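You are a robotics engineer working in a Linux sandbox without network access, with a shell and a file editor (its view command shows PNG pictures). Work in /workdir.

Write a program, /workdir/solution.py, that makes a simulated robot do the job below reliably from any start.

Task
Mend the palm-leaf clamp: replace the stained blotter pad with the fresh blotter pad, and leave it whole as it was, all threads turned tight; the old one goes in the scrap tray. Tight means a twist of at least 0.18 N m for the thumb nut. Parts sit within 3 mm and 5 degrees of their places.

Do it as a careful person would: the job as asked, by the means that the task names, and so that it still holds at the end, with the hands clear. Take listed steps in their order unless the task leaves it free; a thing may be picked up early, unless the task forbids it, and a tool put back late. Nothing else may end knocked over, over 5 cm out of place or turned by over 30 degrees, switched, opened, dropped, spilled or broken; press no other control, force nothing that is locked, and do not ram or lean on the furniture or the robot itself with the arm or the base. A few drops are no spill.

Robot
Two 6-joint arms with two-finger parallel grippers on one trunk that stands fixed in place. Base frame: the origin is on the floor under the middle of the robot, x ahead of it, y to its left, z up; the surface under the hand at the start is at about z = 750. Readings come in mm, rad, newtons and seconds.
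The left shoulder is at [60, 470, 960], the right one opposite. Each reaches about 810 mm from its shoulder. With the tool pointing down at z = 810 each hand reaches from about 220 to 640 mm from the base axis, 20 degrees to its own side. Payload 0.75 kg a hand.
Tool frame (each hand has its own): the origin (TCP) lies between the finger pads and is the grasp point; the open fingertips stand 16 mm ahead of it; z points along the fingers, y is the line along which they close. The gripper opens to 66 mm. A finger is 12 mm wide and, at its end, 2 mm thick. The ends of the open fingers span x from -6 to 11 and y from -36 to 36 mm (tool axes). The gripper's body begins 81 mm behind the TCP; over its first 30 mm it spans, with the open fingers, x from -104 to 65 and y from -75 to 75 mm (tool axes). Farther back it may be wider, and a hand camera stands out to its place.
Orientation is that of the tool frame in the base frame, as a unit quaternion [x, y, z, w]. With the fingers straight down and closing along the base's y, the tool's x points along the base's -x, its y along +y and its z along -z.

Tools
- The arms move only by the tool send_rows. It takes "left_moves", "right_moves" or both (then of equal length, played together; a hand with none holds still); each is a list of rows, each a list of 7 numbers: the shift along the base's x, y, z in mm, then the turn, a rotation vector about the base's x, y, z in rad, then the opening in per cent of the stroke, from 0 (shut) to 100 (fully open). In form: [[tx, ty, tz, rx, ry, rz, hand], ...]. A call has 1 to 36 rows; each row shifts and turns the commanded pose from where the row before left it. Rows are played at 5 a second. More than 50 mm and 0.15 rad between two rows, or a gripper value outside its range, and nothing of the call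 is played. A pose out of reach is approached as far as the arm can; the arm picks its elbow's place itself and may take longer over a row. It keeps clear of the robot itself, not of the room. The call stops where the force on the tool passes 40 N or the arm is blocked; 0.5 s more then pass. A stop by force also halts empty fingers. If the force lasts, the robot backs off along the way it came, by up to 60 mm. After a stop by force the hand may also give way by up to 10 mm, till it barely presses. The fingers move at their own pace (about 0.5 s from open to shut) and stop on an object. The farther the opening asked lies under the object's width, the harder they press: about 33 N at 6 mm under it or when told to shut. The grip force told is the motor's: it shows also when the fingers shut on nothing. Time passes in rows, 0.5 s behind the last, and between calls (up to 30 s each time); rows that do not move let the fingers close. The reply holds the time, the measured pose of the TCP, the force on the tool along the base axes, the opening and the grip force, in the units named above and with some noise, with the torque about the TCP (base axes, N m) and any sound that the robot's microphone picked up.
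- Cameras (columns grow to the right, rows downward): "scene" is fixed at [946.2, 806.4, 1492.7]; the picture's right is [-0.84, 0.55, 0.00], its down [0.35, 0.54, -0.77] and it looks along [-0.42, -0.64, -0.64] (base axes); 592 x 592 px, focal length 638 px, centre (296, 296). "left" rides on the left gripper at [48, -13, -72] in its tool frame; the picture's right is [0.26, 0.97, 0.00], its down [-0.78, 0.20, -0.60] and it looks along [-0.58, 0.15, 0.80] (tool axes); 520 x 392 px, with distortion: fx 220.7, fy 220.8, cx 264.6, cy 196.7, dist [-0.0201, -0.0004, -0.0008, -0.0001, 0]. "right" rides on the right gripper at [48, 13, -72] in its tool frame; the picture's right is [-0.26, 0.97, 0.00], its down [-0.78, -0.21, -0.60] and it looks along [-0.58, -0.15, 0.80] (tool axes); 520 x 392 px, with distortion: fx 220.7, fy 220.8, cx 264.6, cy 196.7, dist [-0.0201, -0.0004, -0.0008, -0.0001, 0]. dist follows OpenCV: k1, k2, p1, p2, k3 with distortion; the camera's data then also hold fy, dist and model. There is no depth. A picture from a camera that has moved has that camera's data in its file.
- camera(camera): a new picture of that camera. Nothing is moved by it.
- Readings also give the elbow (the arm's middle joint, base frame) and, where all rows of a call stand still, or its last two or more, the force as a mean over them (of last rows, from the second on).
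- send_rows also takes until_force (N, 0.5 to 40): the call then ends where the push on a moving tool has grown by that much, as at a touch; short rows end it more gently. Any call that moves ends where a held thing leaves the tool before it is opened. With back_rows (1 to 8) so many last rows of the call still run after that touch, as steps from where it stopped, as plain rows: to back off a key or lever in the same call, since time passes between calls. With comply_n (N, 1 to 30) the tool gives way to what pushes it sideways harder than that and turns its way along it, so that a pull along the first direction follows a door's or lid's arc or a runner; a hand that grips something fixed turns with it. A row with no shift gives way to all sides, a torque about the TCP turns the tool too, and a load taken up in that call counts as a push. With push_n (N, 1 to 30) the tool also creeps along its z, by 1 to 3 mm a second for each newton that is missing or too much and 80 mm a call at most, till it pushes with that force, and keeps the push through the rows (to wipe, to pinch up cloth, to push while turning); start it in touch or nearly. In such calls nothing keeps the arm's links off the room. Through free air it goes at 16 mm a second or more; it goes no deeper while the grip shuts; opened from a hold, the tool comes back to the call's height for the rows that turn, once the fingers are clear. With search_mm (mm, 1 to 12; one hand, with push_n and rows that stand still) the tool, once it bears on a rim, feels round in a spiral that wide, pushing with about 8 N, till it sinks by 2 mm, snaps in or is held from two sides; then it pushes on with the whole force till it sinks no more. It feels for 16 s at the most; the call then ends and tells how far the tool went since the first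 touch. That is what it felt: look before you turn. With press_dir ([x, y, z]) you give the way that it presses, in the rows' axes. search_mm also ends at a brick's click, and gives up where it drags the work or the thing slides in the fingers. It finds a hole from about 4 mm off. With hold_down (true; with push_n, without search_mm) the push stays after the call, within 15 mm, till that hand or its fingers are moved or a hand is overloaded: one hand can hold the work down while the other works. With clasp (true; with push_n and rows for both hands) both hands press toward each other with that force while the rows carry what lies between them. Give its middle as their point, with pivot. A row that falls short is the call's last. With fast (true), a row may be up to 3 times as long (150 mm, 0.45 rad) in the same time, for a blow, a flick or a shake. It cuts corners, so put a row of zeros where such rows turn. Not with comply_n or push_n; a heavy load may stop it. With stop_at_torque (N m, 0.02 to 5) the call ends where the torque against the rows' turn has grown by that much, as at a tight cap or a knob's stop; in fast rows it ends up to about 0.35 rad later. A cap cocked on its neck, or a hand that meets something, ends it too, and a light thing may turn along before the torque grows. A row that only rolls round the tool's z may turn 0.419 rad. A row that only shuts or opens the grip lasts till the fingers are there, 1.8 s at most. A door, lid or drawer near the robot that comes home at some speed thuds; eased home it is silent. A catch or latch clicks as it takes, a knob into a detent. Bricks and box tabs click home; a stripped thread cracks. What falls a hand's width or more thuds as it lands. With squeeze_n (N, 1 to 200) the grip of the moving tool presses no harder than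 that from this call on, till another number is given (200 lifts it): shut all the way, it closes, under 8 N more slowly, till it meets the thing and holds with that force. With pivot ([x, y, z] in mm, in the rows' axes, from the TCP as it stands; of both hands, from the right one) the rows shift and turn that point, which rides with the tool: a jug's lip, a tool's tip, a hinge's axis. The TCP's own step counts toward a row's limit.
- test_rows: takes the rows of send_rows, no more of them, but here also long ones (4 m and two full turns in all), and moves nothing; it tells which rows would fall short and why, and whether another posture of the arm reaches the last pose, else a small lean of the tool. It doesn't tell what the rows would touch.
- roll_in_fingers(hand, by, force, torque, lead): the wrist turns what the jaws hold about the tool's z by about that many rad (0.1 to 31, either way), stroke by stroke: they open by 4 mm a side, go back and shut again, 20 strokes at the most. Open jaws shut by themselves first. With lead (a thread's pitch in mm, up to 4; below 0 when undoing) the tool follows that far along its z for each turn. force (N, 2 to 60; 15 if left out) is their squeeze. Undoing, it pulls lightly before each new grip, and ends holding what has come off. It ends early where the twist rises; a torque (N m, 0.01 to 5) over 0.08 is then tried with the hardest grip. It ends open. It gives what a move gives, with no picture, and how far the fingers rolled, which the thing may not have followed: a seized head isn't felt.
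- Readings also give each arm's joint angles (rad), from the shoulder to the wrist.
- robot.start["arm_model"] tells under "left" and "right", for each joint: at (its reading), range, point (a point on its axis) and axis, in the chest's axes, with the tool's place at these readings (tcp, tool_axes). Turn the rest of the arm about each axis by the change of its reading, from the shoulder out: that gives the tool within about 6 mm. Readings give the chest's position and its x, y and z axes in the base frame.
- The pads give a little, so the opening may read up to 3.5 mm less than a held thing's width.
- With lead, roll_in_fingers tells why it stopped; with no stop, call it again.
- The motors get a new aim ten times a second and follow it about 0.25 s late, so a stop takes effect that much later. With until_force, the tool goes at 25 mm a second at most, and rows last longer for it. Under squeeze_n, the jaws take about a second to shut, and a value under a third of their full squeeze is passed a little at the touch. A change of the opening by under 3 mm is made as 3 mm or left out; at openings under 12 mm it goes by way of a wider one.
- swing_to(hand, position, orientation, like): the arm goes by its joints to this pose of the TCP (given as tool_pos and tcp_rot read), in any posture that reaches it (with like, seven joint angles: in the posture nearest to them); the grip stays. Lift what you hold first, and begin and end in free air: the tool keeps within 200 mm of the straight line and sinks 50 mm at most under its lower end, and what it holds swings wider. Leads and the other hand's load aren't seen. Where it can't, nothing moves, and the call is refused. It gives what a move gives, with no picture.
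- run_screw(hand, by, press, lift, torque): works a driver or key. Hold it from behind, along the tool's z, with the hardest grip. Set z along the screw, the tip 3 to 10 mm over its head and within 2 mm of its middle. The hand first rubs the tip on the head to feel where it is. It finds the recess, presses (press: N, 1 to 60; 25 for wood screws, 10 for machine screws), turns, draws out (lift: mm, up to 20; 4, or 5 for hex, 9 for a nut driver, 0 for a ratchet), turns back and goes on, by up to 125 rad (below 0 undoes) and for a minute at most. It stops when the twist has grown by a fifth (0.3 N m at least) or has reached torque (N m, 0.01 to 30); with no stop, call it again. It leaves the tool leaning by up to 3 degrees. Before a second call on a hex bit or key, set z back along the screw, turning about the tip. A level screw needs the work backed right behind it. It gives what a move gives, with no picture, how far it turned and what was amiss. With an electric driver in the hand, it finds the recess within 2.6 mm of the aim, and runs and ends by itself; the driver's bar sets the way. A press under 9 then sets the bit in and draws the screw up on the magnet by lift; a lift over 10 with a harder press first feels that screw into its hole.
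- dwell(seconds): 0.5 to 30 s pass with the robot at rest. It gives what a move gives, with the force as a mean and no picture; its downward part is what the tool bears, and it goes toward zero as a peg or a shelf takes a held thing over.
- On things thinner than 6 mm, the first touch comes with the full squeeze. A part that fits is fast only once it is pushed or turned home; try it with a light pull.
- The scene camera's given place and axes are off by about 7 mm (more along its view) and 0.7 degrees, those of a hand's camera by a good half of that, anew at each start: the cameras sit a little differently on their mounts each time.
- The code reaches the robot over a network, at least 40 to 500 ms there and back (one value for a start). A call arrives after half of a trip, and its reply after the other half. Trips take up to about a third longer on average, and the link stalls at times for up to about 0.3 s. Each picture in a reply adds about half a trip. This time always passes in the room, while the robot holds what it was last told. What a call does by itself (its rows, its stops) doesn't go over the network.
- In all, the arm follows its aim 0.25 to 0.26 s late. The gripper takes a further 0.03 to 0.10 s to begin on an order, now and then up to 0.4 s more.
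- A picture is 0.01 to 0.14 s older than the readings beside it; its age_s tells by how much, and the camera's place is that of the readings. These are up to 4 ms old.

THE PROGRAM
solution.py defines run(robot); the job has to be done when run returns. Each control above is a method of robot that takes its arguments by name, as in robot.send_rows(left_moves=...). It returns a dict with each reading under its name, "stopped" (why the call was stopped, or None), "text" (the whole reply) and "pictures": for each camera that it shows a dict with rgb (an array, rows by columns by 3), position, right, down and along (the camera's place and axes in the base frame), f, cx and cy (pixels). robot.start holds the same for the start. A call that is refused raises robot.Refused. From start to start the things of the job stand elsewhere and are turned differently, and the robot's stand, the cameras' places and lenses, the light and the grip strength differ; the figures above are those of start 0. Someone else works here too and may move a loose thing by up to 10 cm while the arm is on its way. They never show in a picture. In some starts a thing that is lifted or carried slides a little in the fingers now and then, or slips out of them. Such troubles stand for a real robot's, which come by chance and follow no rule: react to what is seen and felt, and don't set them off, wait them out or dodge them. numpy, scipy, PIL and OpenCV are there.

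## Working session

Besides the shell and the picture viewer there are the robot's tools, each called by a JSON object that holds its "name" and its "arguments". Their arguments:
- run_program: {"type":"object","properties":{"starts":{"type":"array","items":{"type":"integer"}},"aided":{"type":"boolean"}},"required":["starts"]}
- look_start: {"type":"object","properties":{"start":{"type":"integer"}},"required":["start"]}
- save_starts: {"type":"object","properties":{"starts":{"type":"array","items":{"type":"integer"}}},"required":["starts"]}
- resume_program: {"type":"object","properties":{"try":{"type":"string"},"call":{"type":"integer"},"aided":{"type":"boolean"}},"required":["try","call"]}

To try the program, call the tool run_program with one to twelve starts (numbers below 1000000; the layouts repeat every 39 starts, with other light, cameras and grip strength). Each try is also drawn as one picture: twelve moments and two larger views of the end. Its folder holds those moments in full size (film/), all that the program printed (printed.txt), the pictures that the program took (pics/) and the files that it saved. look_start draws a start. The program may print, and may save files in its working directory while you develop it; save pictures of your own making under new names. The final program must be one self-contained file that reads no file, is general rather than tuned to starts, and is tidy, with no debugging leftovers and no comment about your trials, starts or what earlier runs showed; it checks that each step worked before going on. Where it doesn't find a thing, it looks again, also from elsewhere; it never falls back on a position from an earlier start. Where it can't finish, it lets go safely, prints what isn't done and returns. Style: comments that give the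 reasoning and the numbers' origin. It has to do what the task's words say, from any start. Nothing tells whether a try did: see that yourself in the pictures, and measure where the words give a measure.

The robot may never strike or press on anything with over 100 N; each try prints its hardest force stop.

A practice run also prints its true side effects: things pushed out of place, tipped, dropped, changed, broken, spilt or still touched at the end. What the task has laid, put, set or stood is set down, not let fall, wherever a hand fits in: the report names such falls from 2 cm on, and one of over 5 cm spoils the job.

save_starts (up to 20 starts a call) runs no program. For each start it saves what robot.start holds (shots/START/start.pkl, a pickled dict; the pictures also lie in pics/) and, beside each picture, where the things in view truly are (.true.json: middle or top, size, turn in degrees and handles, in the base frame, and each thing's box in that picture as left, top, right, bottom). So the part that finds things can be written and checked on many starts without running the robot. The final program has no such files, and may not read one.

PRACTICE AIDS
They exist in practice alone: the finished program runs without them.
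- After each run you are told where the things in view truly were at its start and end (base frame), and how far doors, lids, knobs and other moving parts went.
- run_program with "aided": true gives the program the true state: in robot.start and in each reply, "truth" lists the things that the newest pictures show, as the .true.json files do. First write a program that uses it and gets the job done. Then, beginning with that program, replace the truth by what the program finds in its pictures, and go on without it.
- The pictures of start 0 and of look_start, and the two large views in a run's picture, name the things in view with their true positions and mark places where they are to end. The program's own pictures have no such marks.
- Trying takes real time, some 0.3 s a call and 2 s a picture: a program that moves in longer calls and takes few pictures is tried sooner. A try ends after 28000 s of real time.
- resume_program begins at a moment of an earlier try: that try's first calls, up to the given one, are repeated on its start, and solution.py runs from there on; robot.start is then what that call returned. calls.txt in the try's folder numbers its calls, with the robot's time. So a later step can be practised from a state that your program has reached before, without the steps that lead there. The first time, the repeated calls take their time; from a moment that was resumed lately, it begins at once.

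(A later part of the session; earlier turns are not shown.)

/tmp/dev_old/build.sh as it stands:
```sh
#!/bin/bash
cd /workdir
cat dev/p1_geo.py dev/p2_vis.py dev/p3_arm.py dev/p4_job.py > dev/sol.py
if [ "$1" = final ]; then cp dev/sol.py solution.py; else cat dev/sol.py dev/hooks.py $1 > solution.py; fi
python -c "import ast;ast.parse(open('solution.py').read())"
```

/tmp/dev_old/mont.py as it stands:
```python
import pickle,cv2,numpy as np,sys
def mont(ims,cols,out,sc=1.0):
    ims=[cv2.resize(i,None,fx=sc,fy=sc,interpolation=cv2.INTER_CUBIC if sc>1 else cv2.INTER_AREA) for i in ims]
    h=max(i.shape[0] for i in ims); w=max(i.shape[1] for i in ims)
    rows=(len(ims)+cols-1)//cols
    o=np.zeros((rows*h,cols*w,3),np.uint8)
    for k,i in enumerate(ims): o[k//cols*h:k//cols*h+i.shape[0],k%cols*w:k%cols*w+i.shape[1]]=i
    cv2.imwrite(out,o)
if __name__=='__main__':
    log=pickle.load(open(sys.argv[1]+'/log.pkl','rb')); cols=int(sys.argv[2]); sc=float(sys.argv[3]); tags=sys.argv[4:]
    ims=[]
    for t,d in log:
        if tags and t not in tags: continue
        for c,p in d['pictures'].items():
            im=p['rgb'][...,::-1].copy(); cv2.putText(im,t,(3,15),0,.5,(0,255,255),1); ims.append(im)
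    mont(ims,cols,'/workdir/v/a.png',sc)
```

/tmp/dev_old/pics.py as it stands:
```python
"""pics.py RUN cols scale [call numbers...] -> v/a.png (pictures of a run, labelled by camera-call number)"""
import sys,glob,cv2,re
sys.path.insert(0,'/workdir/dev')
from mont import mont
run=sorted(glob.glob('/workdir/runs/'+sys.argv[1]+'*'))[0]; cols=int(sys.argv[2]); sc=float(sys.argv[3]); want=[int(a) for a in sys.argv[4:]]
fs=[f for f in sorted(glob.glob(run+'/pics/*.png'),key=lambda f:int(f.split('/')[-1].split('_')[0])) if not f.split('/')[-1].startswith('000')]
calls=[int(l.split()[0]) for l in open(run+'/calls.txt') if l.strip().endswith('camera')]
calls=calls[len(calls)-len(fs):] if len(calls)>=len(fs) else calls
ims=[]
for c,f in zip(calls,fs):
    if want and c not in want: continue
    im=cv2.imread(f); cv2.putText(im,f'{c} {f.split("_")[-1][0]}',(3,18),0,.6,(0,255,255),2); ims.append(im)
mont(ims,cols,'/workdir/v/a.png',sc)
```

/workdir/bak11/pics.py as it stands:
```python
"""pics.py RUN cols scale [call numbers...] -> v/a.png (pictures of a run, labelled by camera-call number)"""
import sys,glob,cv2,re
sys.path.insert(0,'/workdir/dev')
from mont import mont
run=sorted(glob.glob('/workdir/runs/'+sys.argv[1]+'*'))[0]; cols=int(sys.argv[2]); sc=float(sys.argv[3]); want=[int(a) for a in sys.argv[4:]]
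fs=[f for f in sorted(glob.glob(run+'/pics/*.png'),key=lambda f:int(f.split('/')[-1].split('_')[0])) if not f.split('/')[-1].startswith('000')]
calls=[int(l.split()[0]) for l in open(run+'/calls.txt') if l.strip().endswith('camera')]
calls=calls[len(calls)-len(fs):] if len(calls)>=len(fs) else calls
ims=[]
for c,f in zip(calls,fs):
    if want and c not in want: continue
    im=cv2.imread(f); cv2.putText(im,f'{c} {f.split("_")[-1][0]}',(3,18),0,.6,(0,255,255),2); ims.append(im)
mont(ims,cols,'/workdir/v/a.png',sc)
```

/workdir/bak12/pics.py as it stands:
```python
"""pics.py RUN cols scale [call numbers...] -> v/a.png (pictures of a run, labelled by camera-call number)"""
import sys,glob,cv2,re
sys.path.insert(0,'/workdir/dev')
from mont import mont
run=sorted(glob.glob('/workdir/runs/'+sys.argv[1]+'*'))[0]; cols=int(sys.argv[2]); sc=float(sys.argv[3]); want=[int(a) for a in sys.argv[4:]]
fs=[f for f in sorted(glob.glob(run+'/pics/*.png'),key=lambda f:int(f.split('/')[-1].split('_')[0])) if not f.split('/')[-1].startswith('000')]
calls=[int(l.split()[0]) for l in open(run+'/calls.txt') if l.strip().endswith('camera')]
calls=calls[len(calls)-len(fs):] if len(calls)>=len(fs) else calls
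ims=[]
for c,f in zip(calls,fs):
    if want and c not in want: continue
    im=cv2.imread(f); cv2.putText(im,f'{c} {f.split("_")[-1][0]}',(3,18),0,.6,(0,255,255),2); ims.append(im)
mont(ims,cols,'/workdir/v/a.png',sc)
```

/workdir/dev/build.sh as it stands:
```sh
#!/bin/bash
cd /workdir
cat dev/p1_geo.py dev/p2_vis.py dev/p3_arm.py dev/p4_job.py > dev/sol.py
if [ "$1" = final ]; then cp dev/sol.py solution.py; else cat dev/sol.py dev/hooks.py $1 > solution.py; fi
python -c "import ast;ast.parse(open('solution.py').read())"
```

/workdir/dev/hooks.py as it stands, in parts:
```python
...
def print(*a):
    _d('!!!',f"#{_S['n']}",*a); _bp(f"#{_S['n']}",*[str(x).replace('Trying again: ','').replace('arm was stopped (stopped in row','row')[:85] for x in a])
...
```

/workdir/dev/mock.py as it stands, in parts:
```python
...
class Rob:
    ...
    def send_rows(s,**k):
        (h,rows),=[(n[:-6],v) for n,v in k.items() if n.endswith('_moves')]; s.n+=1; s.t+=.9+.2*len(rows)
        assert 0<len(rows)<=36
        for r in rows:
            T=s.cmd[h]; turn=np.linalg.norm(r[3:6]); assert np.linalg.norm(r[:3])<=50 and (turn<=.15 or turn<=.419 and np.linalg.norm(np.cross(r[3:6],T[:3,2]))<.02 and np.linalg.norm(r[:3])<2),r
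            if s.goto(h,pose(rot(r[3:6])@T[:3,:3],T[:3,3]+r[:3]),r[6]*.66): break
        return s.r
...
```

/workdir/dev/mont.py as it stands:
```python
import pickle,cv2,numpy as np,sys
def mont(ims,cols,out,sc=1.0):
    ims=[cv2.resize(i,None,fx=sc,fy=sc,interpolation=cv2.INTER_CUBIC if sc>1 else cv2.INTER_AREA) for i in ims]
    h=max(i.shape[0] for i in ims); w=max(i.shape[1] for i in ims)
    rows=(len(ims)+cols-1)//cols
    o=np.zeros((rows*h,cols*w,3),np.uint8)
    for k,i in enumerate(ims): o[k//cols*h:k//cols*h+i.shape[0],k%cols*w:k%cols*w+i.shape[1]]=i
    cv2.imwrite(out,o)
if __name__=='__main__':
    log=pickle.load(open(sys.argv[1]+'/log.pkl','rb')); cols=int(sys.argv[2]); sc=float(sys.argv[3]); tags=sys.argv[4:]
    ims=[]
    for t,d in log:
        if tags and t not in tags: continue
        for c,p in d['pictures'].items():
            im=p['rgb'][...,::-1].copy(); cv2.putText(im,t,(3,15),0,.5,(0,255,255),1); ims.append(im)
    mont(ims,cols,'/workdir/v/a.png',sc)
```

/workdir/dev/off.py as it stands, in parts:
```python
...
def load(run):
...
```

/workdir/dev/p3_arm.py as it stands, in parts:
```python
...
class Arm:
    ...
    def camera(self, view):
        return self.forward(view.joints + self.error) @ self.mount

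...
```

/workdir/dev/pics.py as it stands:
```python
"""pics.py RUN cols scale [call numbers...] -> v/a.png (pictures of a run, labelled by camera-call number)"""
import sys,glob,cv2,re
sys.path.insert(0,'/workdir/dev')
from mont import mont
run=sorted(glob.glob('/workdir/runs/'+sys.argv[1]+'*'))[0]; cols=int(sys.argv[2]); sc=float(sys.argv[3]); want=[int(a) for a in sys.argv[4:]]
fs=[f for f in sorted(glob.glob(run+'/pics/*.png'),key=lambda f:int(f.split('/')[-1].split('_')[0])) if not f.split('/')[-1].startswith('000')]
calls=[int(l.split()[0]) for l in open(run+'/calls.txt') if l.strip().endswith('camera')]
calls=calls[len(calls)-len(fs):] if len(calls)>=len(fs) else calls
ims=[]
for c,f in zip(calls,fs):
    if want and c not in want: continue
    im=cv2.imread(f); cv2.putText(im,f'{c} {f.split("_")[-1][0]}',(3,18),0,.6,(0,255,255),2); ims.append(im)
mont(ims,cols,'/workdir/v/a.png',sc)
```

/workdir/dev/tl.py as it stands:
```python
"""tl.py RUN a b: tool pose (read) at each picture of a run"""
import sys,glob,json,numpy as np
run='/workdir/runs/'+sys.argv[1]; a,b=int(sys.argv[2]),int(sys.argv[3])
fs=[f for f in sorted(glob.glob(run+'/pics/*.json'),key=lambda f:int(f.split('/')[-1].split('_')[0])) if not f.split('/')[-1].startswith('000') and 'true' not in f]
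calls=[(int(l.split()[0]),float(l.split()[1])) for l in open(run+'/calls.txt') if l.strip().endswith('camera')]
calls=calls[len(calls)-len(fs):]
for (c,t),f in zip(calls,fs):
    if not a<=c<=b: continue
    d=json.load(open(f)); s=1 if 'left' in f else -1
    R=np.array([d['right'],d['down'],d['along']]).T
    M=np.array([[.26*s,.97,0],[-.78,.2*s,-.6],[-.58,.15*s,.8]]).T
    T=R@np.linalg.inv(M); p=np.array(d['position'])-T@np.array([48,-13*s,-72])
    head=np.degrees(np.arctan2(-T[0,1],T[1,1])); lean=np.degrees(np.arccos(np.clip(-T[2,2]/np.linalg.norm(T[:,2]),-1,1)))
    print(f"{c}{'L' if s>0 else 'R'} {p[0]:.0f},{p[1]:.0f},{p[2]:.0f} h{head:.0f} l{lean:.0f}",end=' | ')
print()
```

View /workdir/v/a.png

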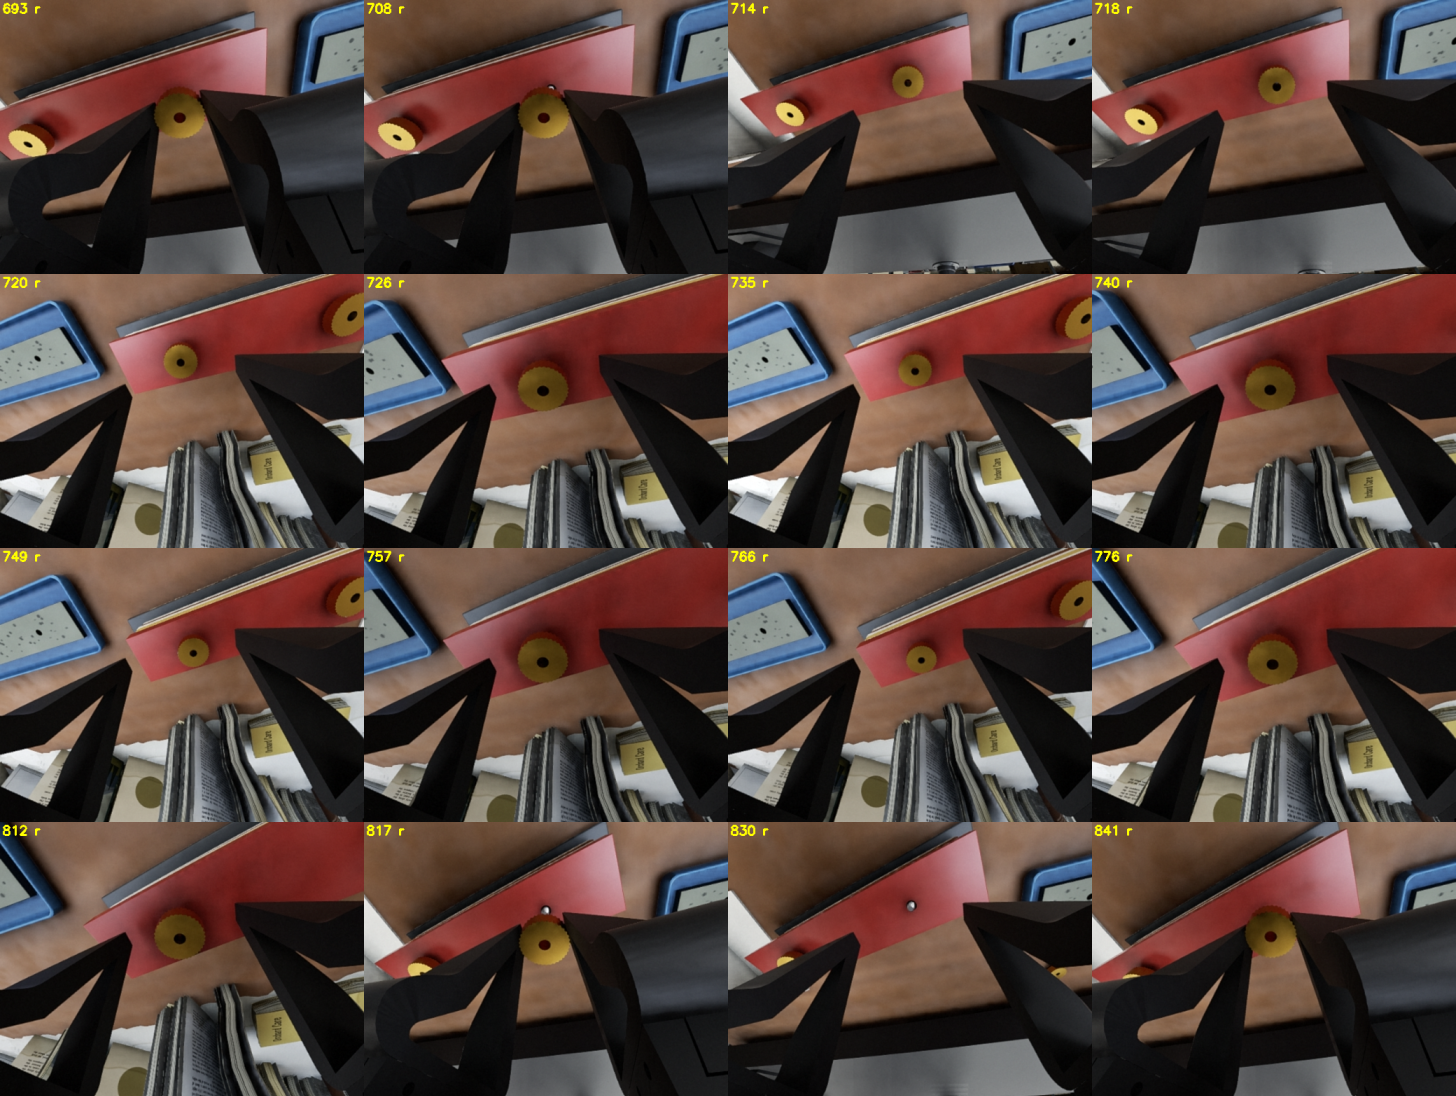

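```bash
cd /workdir && python dev/tl.py 044_start3912 105 200; sed -n 741,830p runs/044_start3912/calls.txt | awk 'NR>1{printf "%s %.1f %s; ", $1,$2-t,substr($4,1,2)} {t=$2}'; echo; sed -n 120,150p runs/044_start3912/calls.txt | awk 'NR>1{printf "%s %.1f %s; ", $1,$2-t,substr($4,1,2)} {t=$2}'; ls runs/044_start3912/film; python - <<'EOF'
import json,glob
f=sorted(glob.glob('/workdir/runs/044_start3912/pics/*.json'))[-1]; print(f,json.load(open(f)))
EOF
```

```text
106L 260,110,794 h-92 l1 | 113L 260,109,813 h-92 l1 | 116R 409,-52,904 h-2 l2 | 119R 410,-52,861 h-2 l2 | 121R 410,-49,857 h-2 l2 | 126R 410,-50,857 h-2 l2 | 131R 410,-51,857 h-2 l2 | 136R 410,-51,857 h-2 l2 | 141R 409,-51,857 h-2 l2 | 146R 410,-51,858 h-1 l2 | 151R 410,-51,858 h-2 l2 | 156R 410,-51,859 h-2 l2 | 161R 410,-51,859 h-2 l2 | 166R 411,-52,860 h-2 l2 | 171R 410,-50,860 h-1 l2 | 181R 413,-53,876 h178 l2 | 183R 254,-258,797 h89 l1 | 190R 253,-255,817 h90 l1 | 193L 414,37,900 h-93 l1 | 195L 413,35,851 h-93 l1 | 199L 412,35,886 h-92 l2 | 
742 3.0 se; 743 1.0 se; 744 1.3 se; 745 2.1 se; 746 0.9 se; 747 1.0 sw; 748 4.9 se; 749 0.2 ca; 750 1.7 se; 751 0.3 ca; 752 2.9 se; 753 2.8 se; 754 2.7 se; 755 0.2 ca; 756 3.8 se; 757 0.2 ca; 758 1.5 se; 759 2.8 se; 760 0.9 se; 761 1.4 se; 762 2.1 se; 763 1.1 se; 764 1.0 sw; 765 5.3 se; 766 0.2 ca; 767 0.4 ca; 768 2.2 se; 769 0.2 ca; 770 2.9 se; 771 2.7 se; 772 2.7 se; 773 2.8 se; 774 0.2 ca; 775 3.5 se; 776 0.2 ca; 777 1.5 se; 778 2.7 se; 779 0.9 se; 780 1.1 se; 781 2.1 se; 782 0.9 se; 783 1.0 sw; 784 4.2 se; 785 0.2 ca; 786 0.4 ca; 787 1.9 se; 788 0.2 ca; 789 3.0 se; 790 0.2 ca; 791 3.7 se; 792 0.2 ca; 793 2.9 se; 794 0.2 ca; 795 2.9 se; 796 0.2 ca; 797 1.5 se; 798 2.9 se; 799 0.9 se; 800 1.4 se; 801 2.1 se; 802 1.1 se; 803 1.0 sw; 804 5.1 se; 805 0.2 ca; 806 0.4 ca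; 807 2.0 se; 808 0.2 ca; 809 2.9 se; 810 0.2 ca; 811 3.7 se; 812 0.3 ca; 813 1.4 se; 814 2.9 se; 815 1.0 se; 816 1.9 se; 817 0.2 ca; 818 4.3 se; 819 0.3 ca; 820 2.8 se; 821 4.2 se; 822 0.9 se; 823 1.1 se; 824 1.7 se; 825 2.0 se; 826 0.2 ca; 827 6.5 se; 828 0.2 ca; 829 2.2 se; 830 0.2 ca; 
121 0.2 ca; 122 1.5 se; 123 2.9 se; 124 1.1 se; 125 2.4 se; 126 0.2 ca; 127 1.3 se; 128 2.4 se; 129 1.2 se; 130 2.4 se; 131 0.2 ca; 132 1.3 se; 133 2.3 se; 134 1.9 se; 135 2.5 se; 136 0.2 ca; 137 1.3 se; 138 2.4 se; 139 1.1 se; 140 2.4 se; 141 0.2 ca; 142 1.3 se; 143 2.4 se; 144 1.1 se; 145 2.3 se; 146 0.2 ca; 147 1.3 se; 148 2.5 se; 149 1.1 se; 150 2.3 se; 00_0s.png
01_48s.png
02_113s.png
03_186s.png
04_292s.png
05_465s.png
06_712s.png
07_880s.png
08_1088s.png
09_1342s.png
10_1746s.png
11_2068s.png
/workdir/runs/044_start3912/pics/990_right.json {'position': [499.8, -55.7, 956.5], 'right': [-0.2972, -0.9547, 0.0176], 'down': [-0.7798, 0.2533, 0.5726], 'along': [-0.551, 0.1564, -0.8196], 'f': 220.7, 'cx': 264.6, 'cy': 196.7, 'fy': 220.8, 'dist': [-0.0201, -0.0004, -0.0008, -0.0001, 0], 'model': 'radial', 'age_s': 0.036}
```

```bash
cd /workdir && python dev/pics.py 044_start3912 3 0.9 121 166 171 726 740 757 776 796 812
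```

```text
(no output)
```

View /workdir/v/a.png

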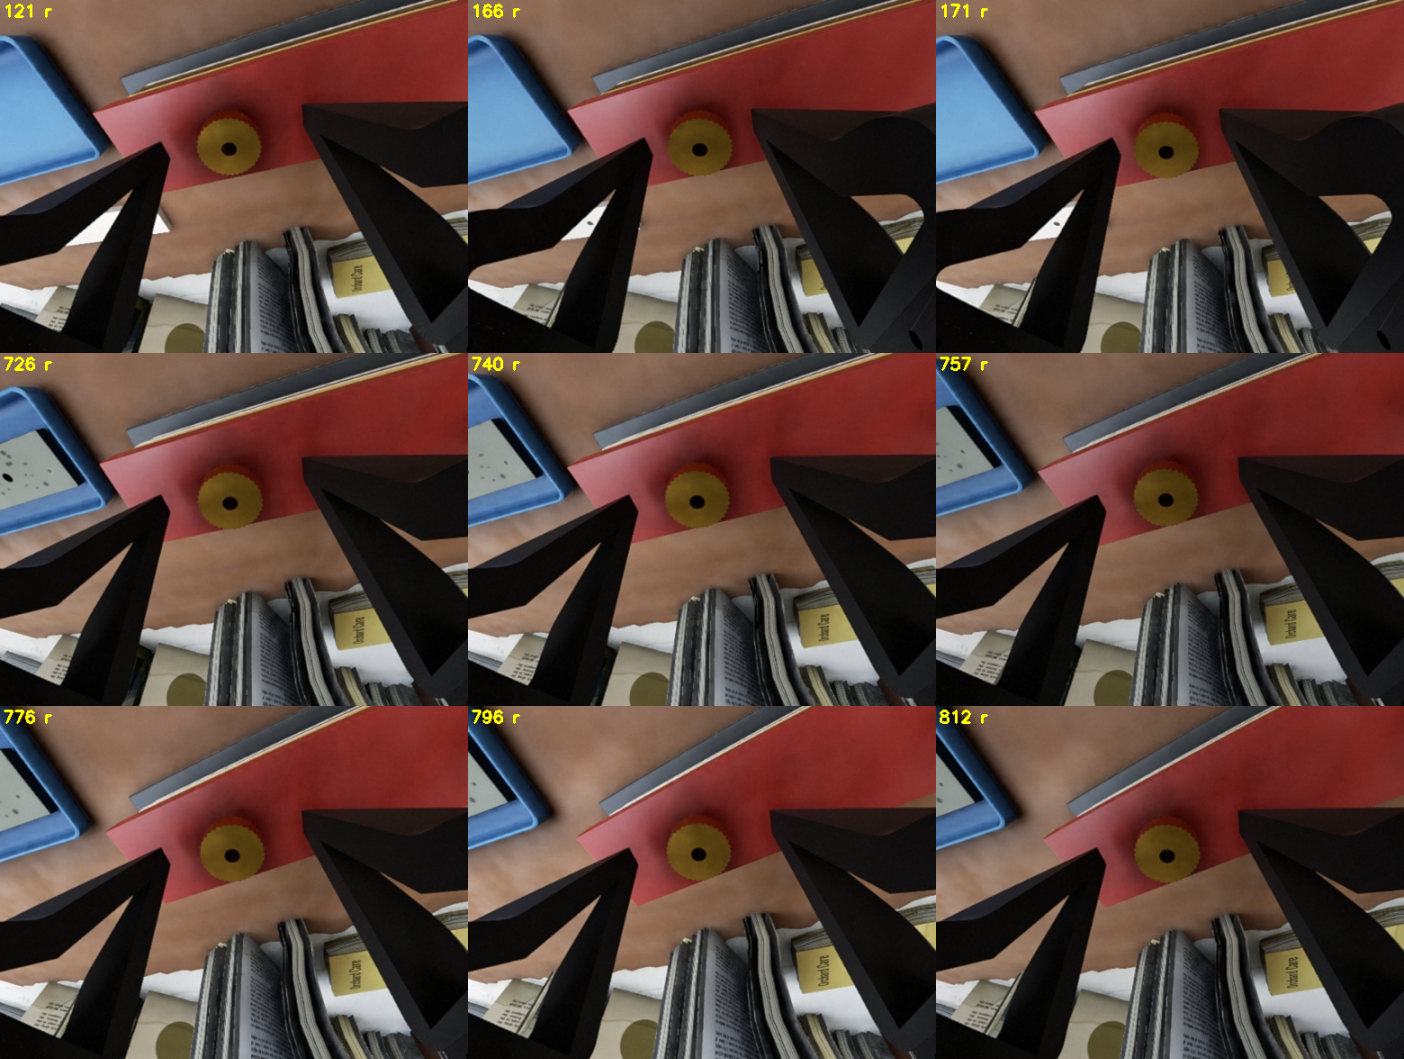

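```bash
cd /workdir && cat > solution.py <<'EOF'
def run(robot):
    s = robot.start
    print(s.get("text", "")[:1500])
    r = robot.dwell(seconds=0.5)
    print({k: v for k, v in r.items() if k.startswith("right")})
    t = robot.camera(camera="right").get("truth") or []
    print([(x["name"], x.get("centre"), x.get("yaw"), x.get("tilt")) for x in t if "nut" in x["name"] or "bed" in x["name"]])
EOF
```

```text
(no output)
```

{"name": "resume_program", "arguments": {"try": "044_start3912", "call": 728, "aided": true}}

```text
start 3912: the program ran to its end; ended at 1323 s after 2 calls; force stops 1, the hardest at 40 N; side effects: none; picture: runs/045_start3912/film.png
truly, at the start (base frame, mm): blotter pad middle [410.0, 15.0, 770.0], turned -90.0 degrees; dark leaf bundle middle [410.0, 15.0, 781.0], turned -90.0 degrees; fresh blotter pad middle [525.0, -303.0, 755.0], turned -93.0 degrees; pale leaf bundle middle [410.0, 15.0, 804.0], turned -90.0 degrees; blotter pad middle [410.0, 15.0, 816.0], turned -90.0 degrees; clamp board middle [410.0, 15.0, 829.0], turned -90.0 degrees; thumb nut middle [410.0, 80.0, 845.0], turned -90.0 degrees; thumb nut middle [410.0, -50.0, 845.0], turned -90.0 degrees; stained blotter pad middle [410.0, 15.0, 793.0], turned -90.0 degrees; scrap top [380.0, -325.0, 754.0], turned -90.0 degrees; clamp bed middle [410.0, 15.0, 797.0], turned -90.0 degrees; scrap tray middle [380.0, -325.0, 761.0], turned -90.0 degrees; fanned book middle [680.0, -62.0, 853.0], turned -71.0 degrees; leaflet middle [428.0, 412.0, 883.0], turned -94.0 degrees; fanned book middle [710.0, -402.0, 865.0], turned -53.0 degrees; toppled book middle [718.0, 126.0, 765.0], turned -174.0 degrees
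truly, at the end (base frame, mm): blotter pad middle [417.0, 17.0, 770.0], turned -88.0 degrees; dark leaf bundle middle [417.0, 17.0, 781.0], turned -88.0 degrees; fresh blotter pad middle [417.0, 16.0, 793.0], turned -88.0 degrees; pale leaf bundle middle [416.0, 17.0, 804.0], turned -88.0 degrees; blotter pad middle [417.0, 16.0, 816.0], turned -88.0 degrees; clamp board middle [417.0, 16.0, 829.0], turned -88.0 degrees; thumb nut middle [414.0, 81.0, 845.0], turned -41.0 degrees; thumb nut middle [419.0, -49.0, 850.0], turned 114.0 degrees; stained blotter pad middle [381.0, -326.0, 759.0], turned -90.0 degrees; scrap top [380.0, -325.0, 754.0], turned -90.0 degrees; clamp bed middle [416.0, 16.0, 797.0], turned -88.0 degrees; fanned book middle [680.0, -62.0, 853.0], turned -71.0 degrees; leaflet middle [428.0, 412.0, 883.0], turned -94.0 degrees; scrap tray middle [380.0, -325.0, 761.0], turned -90.0 degrees; toppled book middle [718.0, 126.0, 765.0], turned -174.0 degrees; fanned book middle [820.0, -270.0, 855.0], turned -32.0 degrees
t: 1321.0
left_tool_pos: [222.9, 335.3, 990.0]
left_tcp_rot: [0.395, 0.918, -0.004, -0.004]
left_ft_force: [-0.6, -1.1, 0.0]
left_moment: [0.02, 0.0, -0.04]
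left_finger_gap: 65.9
left_grip_force: 0.0
left_joint angles: [0.682, -0.461, 0.0, 2.251, 0.01, 1.358, -0.134]
left_elbow: [-1.9, 520.0, 1255.1]
right_tool_pos: [429.5, -68.1, 860.0]
right_tcp_rot: [0.908, -0.419, 0.018, 0.016]
right_ft_force: [1.0, 1.0, -0.1]
right_moment: [-0.1, 0.07, 0.02]
right_finger_gap: 17.6
right_grip_force: 0.1
right_joint angles: [0.845, 0.803, 0.0, 0.988, -0.047, 1.37, -1.424]
right_elbow: [230.9, -278.0, 1125.0]
right joints allow a turn about the tool's z of: [4.363, -1.571]
chest position: [0.1, -0.0, 960.1]
chest axes: [[1.0, 0.0, 0.0], [0.0, 1.0, 0.0], [0.0, 0.0, 1.0]]
stops so far: 1, the hardest at 40 N
stopped in row 9 (right hand): the held thing left the tool; the commanded pose is now the measured one
{'right_tool_pos': [429.5, -68.1, 859.9], 'right_tcp_rot': [0.908, -0.419, 0.018, 0.016], 'right_ft_force': [1.4, 0.9, 0.0], 'right_mean force': [1.05, 1.4, 0.44], 'right_moment': [-0.13, 0.05, -0.03], 'right_finger_gap': 17.6, 'right_grip_force': 0.0, 'right_joint angles': [0.845, 0.803, 0.0, 0.988, -0.047, 1.37, -1.424], 'right_elbow': [230.9, -278.0, 1125.0]}
[('thumb nut', [414.0, 81.0, 845.0], -41.0, 0), ('thumb nut', [419.0, -49.0, 850.0], 114.0, 0), ('clamp bed', [416.0, 16.0, 797.0], -88.0, 0)]
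```

```bash
cd /workdir && cat > solution.py <<'EOF'
import numpy as np
from scipy.spatial.transform import Rotation
def run(robot):
    def show(r):
        print(r["t"], r["right_tool_pos"], r["right_ft_force"], r["right_moment"], r["right_finger_gap"], r["right_grip_force"], r["right_joint angles"], r["stopped"])
    def truth():
        t = robot.camera(camera="right").get("truth") or []
        print("   ", [(x.get("centre"), x.get("yaw"), x.get("tilt")) for x in t if "nut" in x["name"] or "bed" in x["name"]])
    s = robot.start
    show(s); truth()
    z = Rotation.from_quat(s["right_tcp_rot"]).as_matrix()[:, 2]
    for k in range(4):
        r = robot.send_rows(right_moves=[[0, 0, 0, *(-0.39 * z).tolist(), 100 * 16.6 / 66]] * 2)
        show(r); truth()
        if r["stopped"]: break
EOF
```

```text
(no output)
```

{"name": "resume_program", "arguments": {"try": "044_start3912", "call": 727, "aided": true}}

```text
start 3912: the program ran to its end; ended at 1322 s after 5 calls; force stops 1, the hardest at 40 N; side effects: none; picture: runs/046_start3912/film.png
truly, at the start (base frame, mm): blotter pad middle [410.0, 15.0, 770.0], turned -90.0 degrees; dark leaf bundle middle [410.0, 15.0, 781.0], turned -90.0 degrees; fresh blotter pad middle [525.0, -303.0, 755.0], turned -93.0 degrees; pale leaf bundle middle [410.0, 15.0, 804.0], turned -90.0 degrees; blotter pad middle [410.0, 15.0, 816.0], turned -90.0 degrees; clamp board middle [410.0, 15.0, 829.0], turned -90.0 degrees; thumb nut middle [410.0, 80.0, 845.0], turned -90.0 degrees; thumb nut middle [410.0, -50.0, 845.0], turned -90.0 degrees; stained blotter pad middle [410.0, 15.0, 793.0], turned -90.0 degrees; scrap top [380.0, -325.0, 754.0], turned -90.0 degrees; clamp bed middle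 [410.0, 15.0, 797.0], turned -90.0 degrees; scrap tray middle [380.0, -325.0, 761.0], turned -90.0 degrees; fanned book middle [680.0, -62.0, 853.0], turned -71.0 degrees; leaflet middle [428.0, 412.0, 883.0], turned -94.0 degrees; fanned book middle [710.0, -402.0, 865.0], turned -53.0 degrees; toppled book middle [718.0, 126.0, 765.0], turned -174.0 degrees
truly, at the end (base frame, mm): blotter pad middle [414.0, 16.0, 770.0], turned -89.0 degrees; dark leaf bundle middle [414.0, 16.0, 781.0], turned -89.0 degrees; fresh blotter pad middle [414.0, 15.0, 793.0], turned -89.0 degrees; pale leaf bundle middle [413.0, 17.0, 804.0], turned -89.0 degrees; blotter pad middle [413.0, 16.0, 816.0], turned -89.0 degrees; clamp board middle [414.0, 15.0, 829.0], turned -90.0 degrees; thumb nut middle [412.0, 81.0, 845.0], turned -42.0 degrees; thumb nut middle [414.0, -49.0, 850.0], turned 110.0 degrees; stained blotter pad middle [381.0, -326.0, 759.0], turned -90.0 degrees; scrap top [380.0, -325.0, 754.0], turned -90.0 degrees; clamp bed middle [413.0, 16.0, 797.0], turned -89.0 degrees; fanned book middle [680.0, -62.0, 853.0], turned -71.0 degrees; leaflet middle [428.0, 412.0, 883.0], turned -94.0 degrees; scrap tray middle [380.0, -325.0, 761.0], turned -90.0 degrees; toppled book middle [718.0, 126.0, 765.0], turned -174.0 degrees; fanned book middle [820.0, -270.0, 855.0], turned -32.0 degrees
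1318.1 [415.0, -52.4, 862.2] [3.1, 3.2, 4.7] [-0.26, 0.14, -0.02] 25.2 27.8 [0.88, 0.806, 0.0, 0.977, -0.038, 1.375, 0.923] None
    [([411.0, 79.0, 845.0], -43.0, 0), ([411.0, -51.0, 850.0], 112.0, 0), ([411.0, 14.0, 797.0], -90.0, 0)]
1319.6 [409.9, -57.0, 862.3] [-16.9, -20.6, 4.3] [0.06, -0.18, -0.4] 24.8 26.8 [0.874, 0.806, 0.0, 0.976, -0.019, 1.41, 0.182] None
    [([412.0, 79.0, 845.0], -43.0, 1), ([413.0, -51.0, 850.0], 112.0, 1), ([412.0, 14.0, 797.0], -90.0, 1)]
1322.0 [416.7, -66.2, 859.5] [0.7, -0.2, 1.5] [0.17, -0.11, 0.07] 15.1 3.8 [0.857, 0.819, 0.0, 0.962, -0.024, 1.435, -0.66] stopped in row 2 (right hand): the held thing left the tool; the commanded pose is now the measured one
    [([412.0, 81.0, 845.0], -42.0, 0), ([414.0, -49.0, 850.0], 110.0, 0), ([413.0, 16.0, 797.0], -89.0, 0)]
```

```bash
cd /workdir && cat > solution.py <<'EOF'
import numpy as np
from scipy.spatial.transform import Rotation
def run(robot):
    def show(r):
        t = robot.camera(camera="right").get("truth") or []
        print(r["right_tool_pos"], r["right_ft_force"], r["right_moment"][2], r["right_finger_gap"], r["right_joint angles"][6], r["stopped"],
              [(x.get("centre"), x.get("yaw"), x.get("tilt")) for x in t if "nut" in x["name"]][-1:])
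    s = robot.start
    show(s)
    z = Rotation.from_quat(s["right_tcp_rot"]).as_matrix()[:, 2]
    for a in [0.2, 0.2, 0.39, 0.39, 0.39, -0.39, -0.39, -0.39, -0.39, -0.39, -0.39, -0.39]:
        r = robot.send_rows(right_moves=[[0, 0, 0, *(a * z).tolist(), 100 * 16.6 / 66]])
        print(a, end=" "); show(r)
        if r["stopped"]: return
    for k in range(4):
        show(robot.send_rows(right_moves=[[0, 0, 2.0, 0, 0, 0, 100 * 16.6 / 66]]))
EOF
```

```text
(no output)
```

{"name": "resume_program", "arguments": {"try": "044_start3912", "call": 727, "aided": true}}

```text
start 3912: the program ran to its end; ended at 1339 s after 33 calls; force stops 0; side effects: pl nut1 is still touched; picture: runs/047_start3912/film.png
truly, at the start (base frame, mm): blotter pad middle [410.0, 15.0, 770.0], turned -90.0 degrees; dark leaf bundle middle [410.0, 15.0, 781.0], turned -90.0 degrees; fresh blotter pad middle [525.0, -303.0, 755.0], turned -93.0 degrees; pale leaf bundle middle [410.0, 15.0, 804.0], turned -90.0 degrees; blotter pad middle [410.0, 15.0, 816.0], turned -90.0 degrees; clamp board middle [410.0, 15.0, 829.0], turned -90.0 degrees; thumb nut middle [410.0, 80.0, 845.0], turned -90.0 degrees; thumb nut middle [410.0, -50.0, 845.0], turned -90.0 degrees; stained blotter pad middle [410.0, 15.0, 793.0], turned -90.0 degrees; scrap top [380.0, -325.0, 754.0], turned -90.0 degrees; clamp bed middle [410.0, 15.0, 797.0], turned -90.0 degrees; scrap tray middle [380.0, -325.0, 761.0], turned -90.0 degrees; fanned book middle [680.0, -62.0, 853.0], turned -71.0 degrees; leaflet middle [428.0, 412.0, 883.0], turned -94.0 degrees; fanned book middle [710.0, -402.0, 865.0], turned -53.0 degrees; toppled book middle [718.0, 126.0, 765.0], turned -174.0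 degrees
truly, at the end (base frame, mm): blotter pad middle [412.0, 14.0, 770.0], turned -90.0 degrees; dark leaf bundle middle [412.0, 14.0, 781.0], turned -90.0 degrees; fresh blotter pad middle [412.0, 13.0, 793.0], turned -90.0 degrees; pale leaf bundle middle [411.0, 14.0, 804.0], turned -90.0 degrees; blotter pad middle [411.0, 14.0, 816.0], turned -90.0 degrees; clamp board middle [412.0, 13.0, 829.0], turned -90.0 degrees; thumb nut middle [411.0, 79.0, 845.0], turned -43.0 degrees; thumb nut middle [410.0, -53.0, 855.0], turned 178.0 degrees; stained blotter pad middle [381.0, -326.0, 759.0], turned -90.0 degrees; scrap top [380.0, -325.0, 754.0], turned -90.0 degrees; clamp bed middle [411.0, 14.0, 797.0], turned -90.0 degrees; fanned book middle [680.0, -62.0, 853.0], turned -71.0 degrees; leaflet middle [428.0, 412.0, 883.0], turned -94.0 degrees; scrap tray middle [380.0, -325.0, 761.0], turned -90.0 degrees; toppled book middle [718.0, 126.0, 765.0], turned -174.0 degrees
[415.0, -52.4, 862.2] [3.1, 3.2, 4.7] -0.02 25.2 0.923 None [([411.0, -51.0, 850.0], 112.0, 0)]
0.2 [415.0, -52.6, 862.1] [3.0, 2.6, 5.1] 0.04 25.2 1.117 None [([411.0, -51.0, 850.0], 100.0, 0)]
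0.2 [414.9, -52.8, 862.1] [2.5, 2.2, 4.9] 0.0 25.2 1.314 None [([411.0, -51.0, 850.0], 89.0, 0)]
0.39 [414.6, -53.3, 862.1] [2.1, 2.7, 5.1] -0.01 25.2 1.707 None [([411.0, -51.0, 850.0], 67.0, 0)]
0.39 [413.9, -53.3, 862.3] [-6.4, -8.9, 0.0] 0.01 25.2 2.101 None [([411.0, -51.0, 850.0], 45.0, 0)]
0.39 [413.6, -53.3, 862.3] [-8.5, -12.0, -0.2] 0.04 25.2 2.494 None [([411.0, -51.0, 850.0], 23.0, 0)]
-0.39 [414.1, -53.2, 862.2] [7.1, 8.9, 5.7] -0.07 25.2 2.126 None [([411.0, -51.0, 850.0], 44.0, 0)]
-0.39 [414.5, -53.1, 862.2] [6.0, 7.2, 6.8] -0.04 25.2 1.731 None [([411.0, -51.0, 850.0], 66.0, 0)]
-0.39 [414.7, -52.8, 862.1] [7.0, 7.7, 6.3] -0.04 25.2 1.339 None [([411.0, -51.0, 850.0], 89.0, 0)]
-0.39 [414.6, -52.3, 861.9] [5.7, 7.5, 4.0] 0.02 25.2 0.942 None [([411.0, -51.0, 850.0], 111.0, 0)]
-0.39 [414.4, -52.2, 862.0] [0.3, 1.9, 2.3] 0.02 25.2 0.545 None [([411.0, -51.0, 850.0], 134.0, 0)]
-0.39 [414.3, -52.0, 863.1] [-6.5, -7.3, 0.5] 0.03 25.2 0.15 None [([411.0, -51.0, 851.0], 156.0, 1)]
-0.39 [414.1, -51.7, 863.6] [-6.7, -9.1, -0.1] 0.04 25.2 -0.239 None [([411.0, -51.0, 852.0], 178.0, 1)]
[413.2, -52.9, 864.0] [-5.6, -6.8, 0.0] -0.03 25.2 -0.243 None [([410.0, -52.0, 852.0], 178.0, 3)]
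[413.4, -52.8, 866.3] [-9.6, -10.9, -1.3] -0.01 25.2 -0.243 None [([410.0, -52.0, 855.0], 178.0, 3)]
[413.0, -53.3, 866.7] [-8.3, -9.8, -0.8] -0.02 25.2 -0.243 None [([410.0, -53.0, 855.0], 178.0, 3)]
[412.5, -53.7, 866.8] [-5.1, -5.9, -2.4] -0.03 25.2 -0.243 None [([410.0, -53.0, 855.0], 178.0, 2)]
```

```bash
cd /workdir && ls && wc -l dev/p*.py && diff -q dev/p4_job.py bak15/p4_job.py; cat dev/build.sh; ls bak15
```

```text
bak
bak10
bak11
bak12
bak13
bak14
bak15
bak9
dev
pics
runs
shots
solution.py
start0
v
   127 dev/p1_geo.py
   549 dev/p2_vis.py
   443 dev/p3_arm.py
   881 dev/p4_job.py
    13 dev/pics.py
     9 dev/plot.py
    17 dev/pp.py
    12 dev/pull.py
  2051 total
#!/bin/bash
cd /workdir
cat dev/p1_geo.py dev/p2_vis.py dev/p3_arm.py dev/p4_job.py > dev/sol.py
if [ "$1" = final ]; then cp dev/sol.py solution.py; else cat dev/sol.py dev/hooks.py $1 > solution.py; fi
python -c "import ast;ast.parse(open('solution.py').read())"
p1_geo.py
p2_vis.py
p3_arm.py
p4_job.py
solution.py
```

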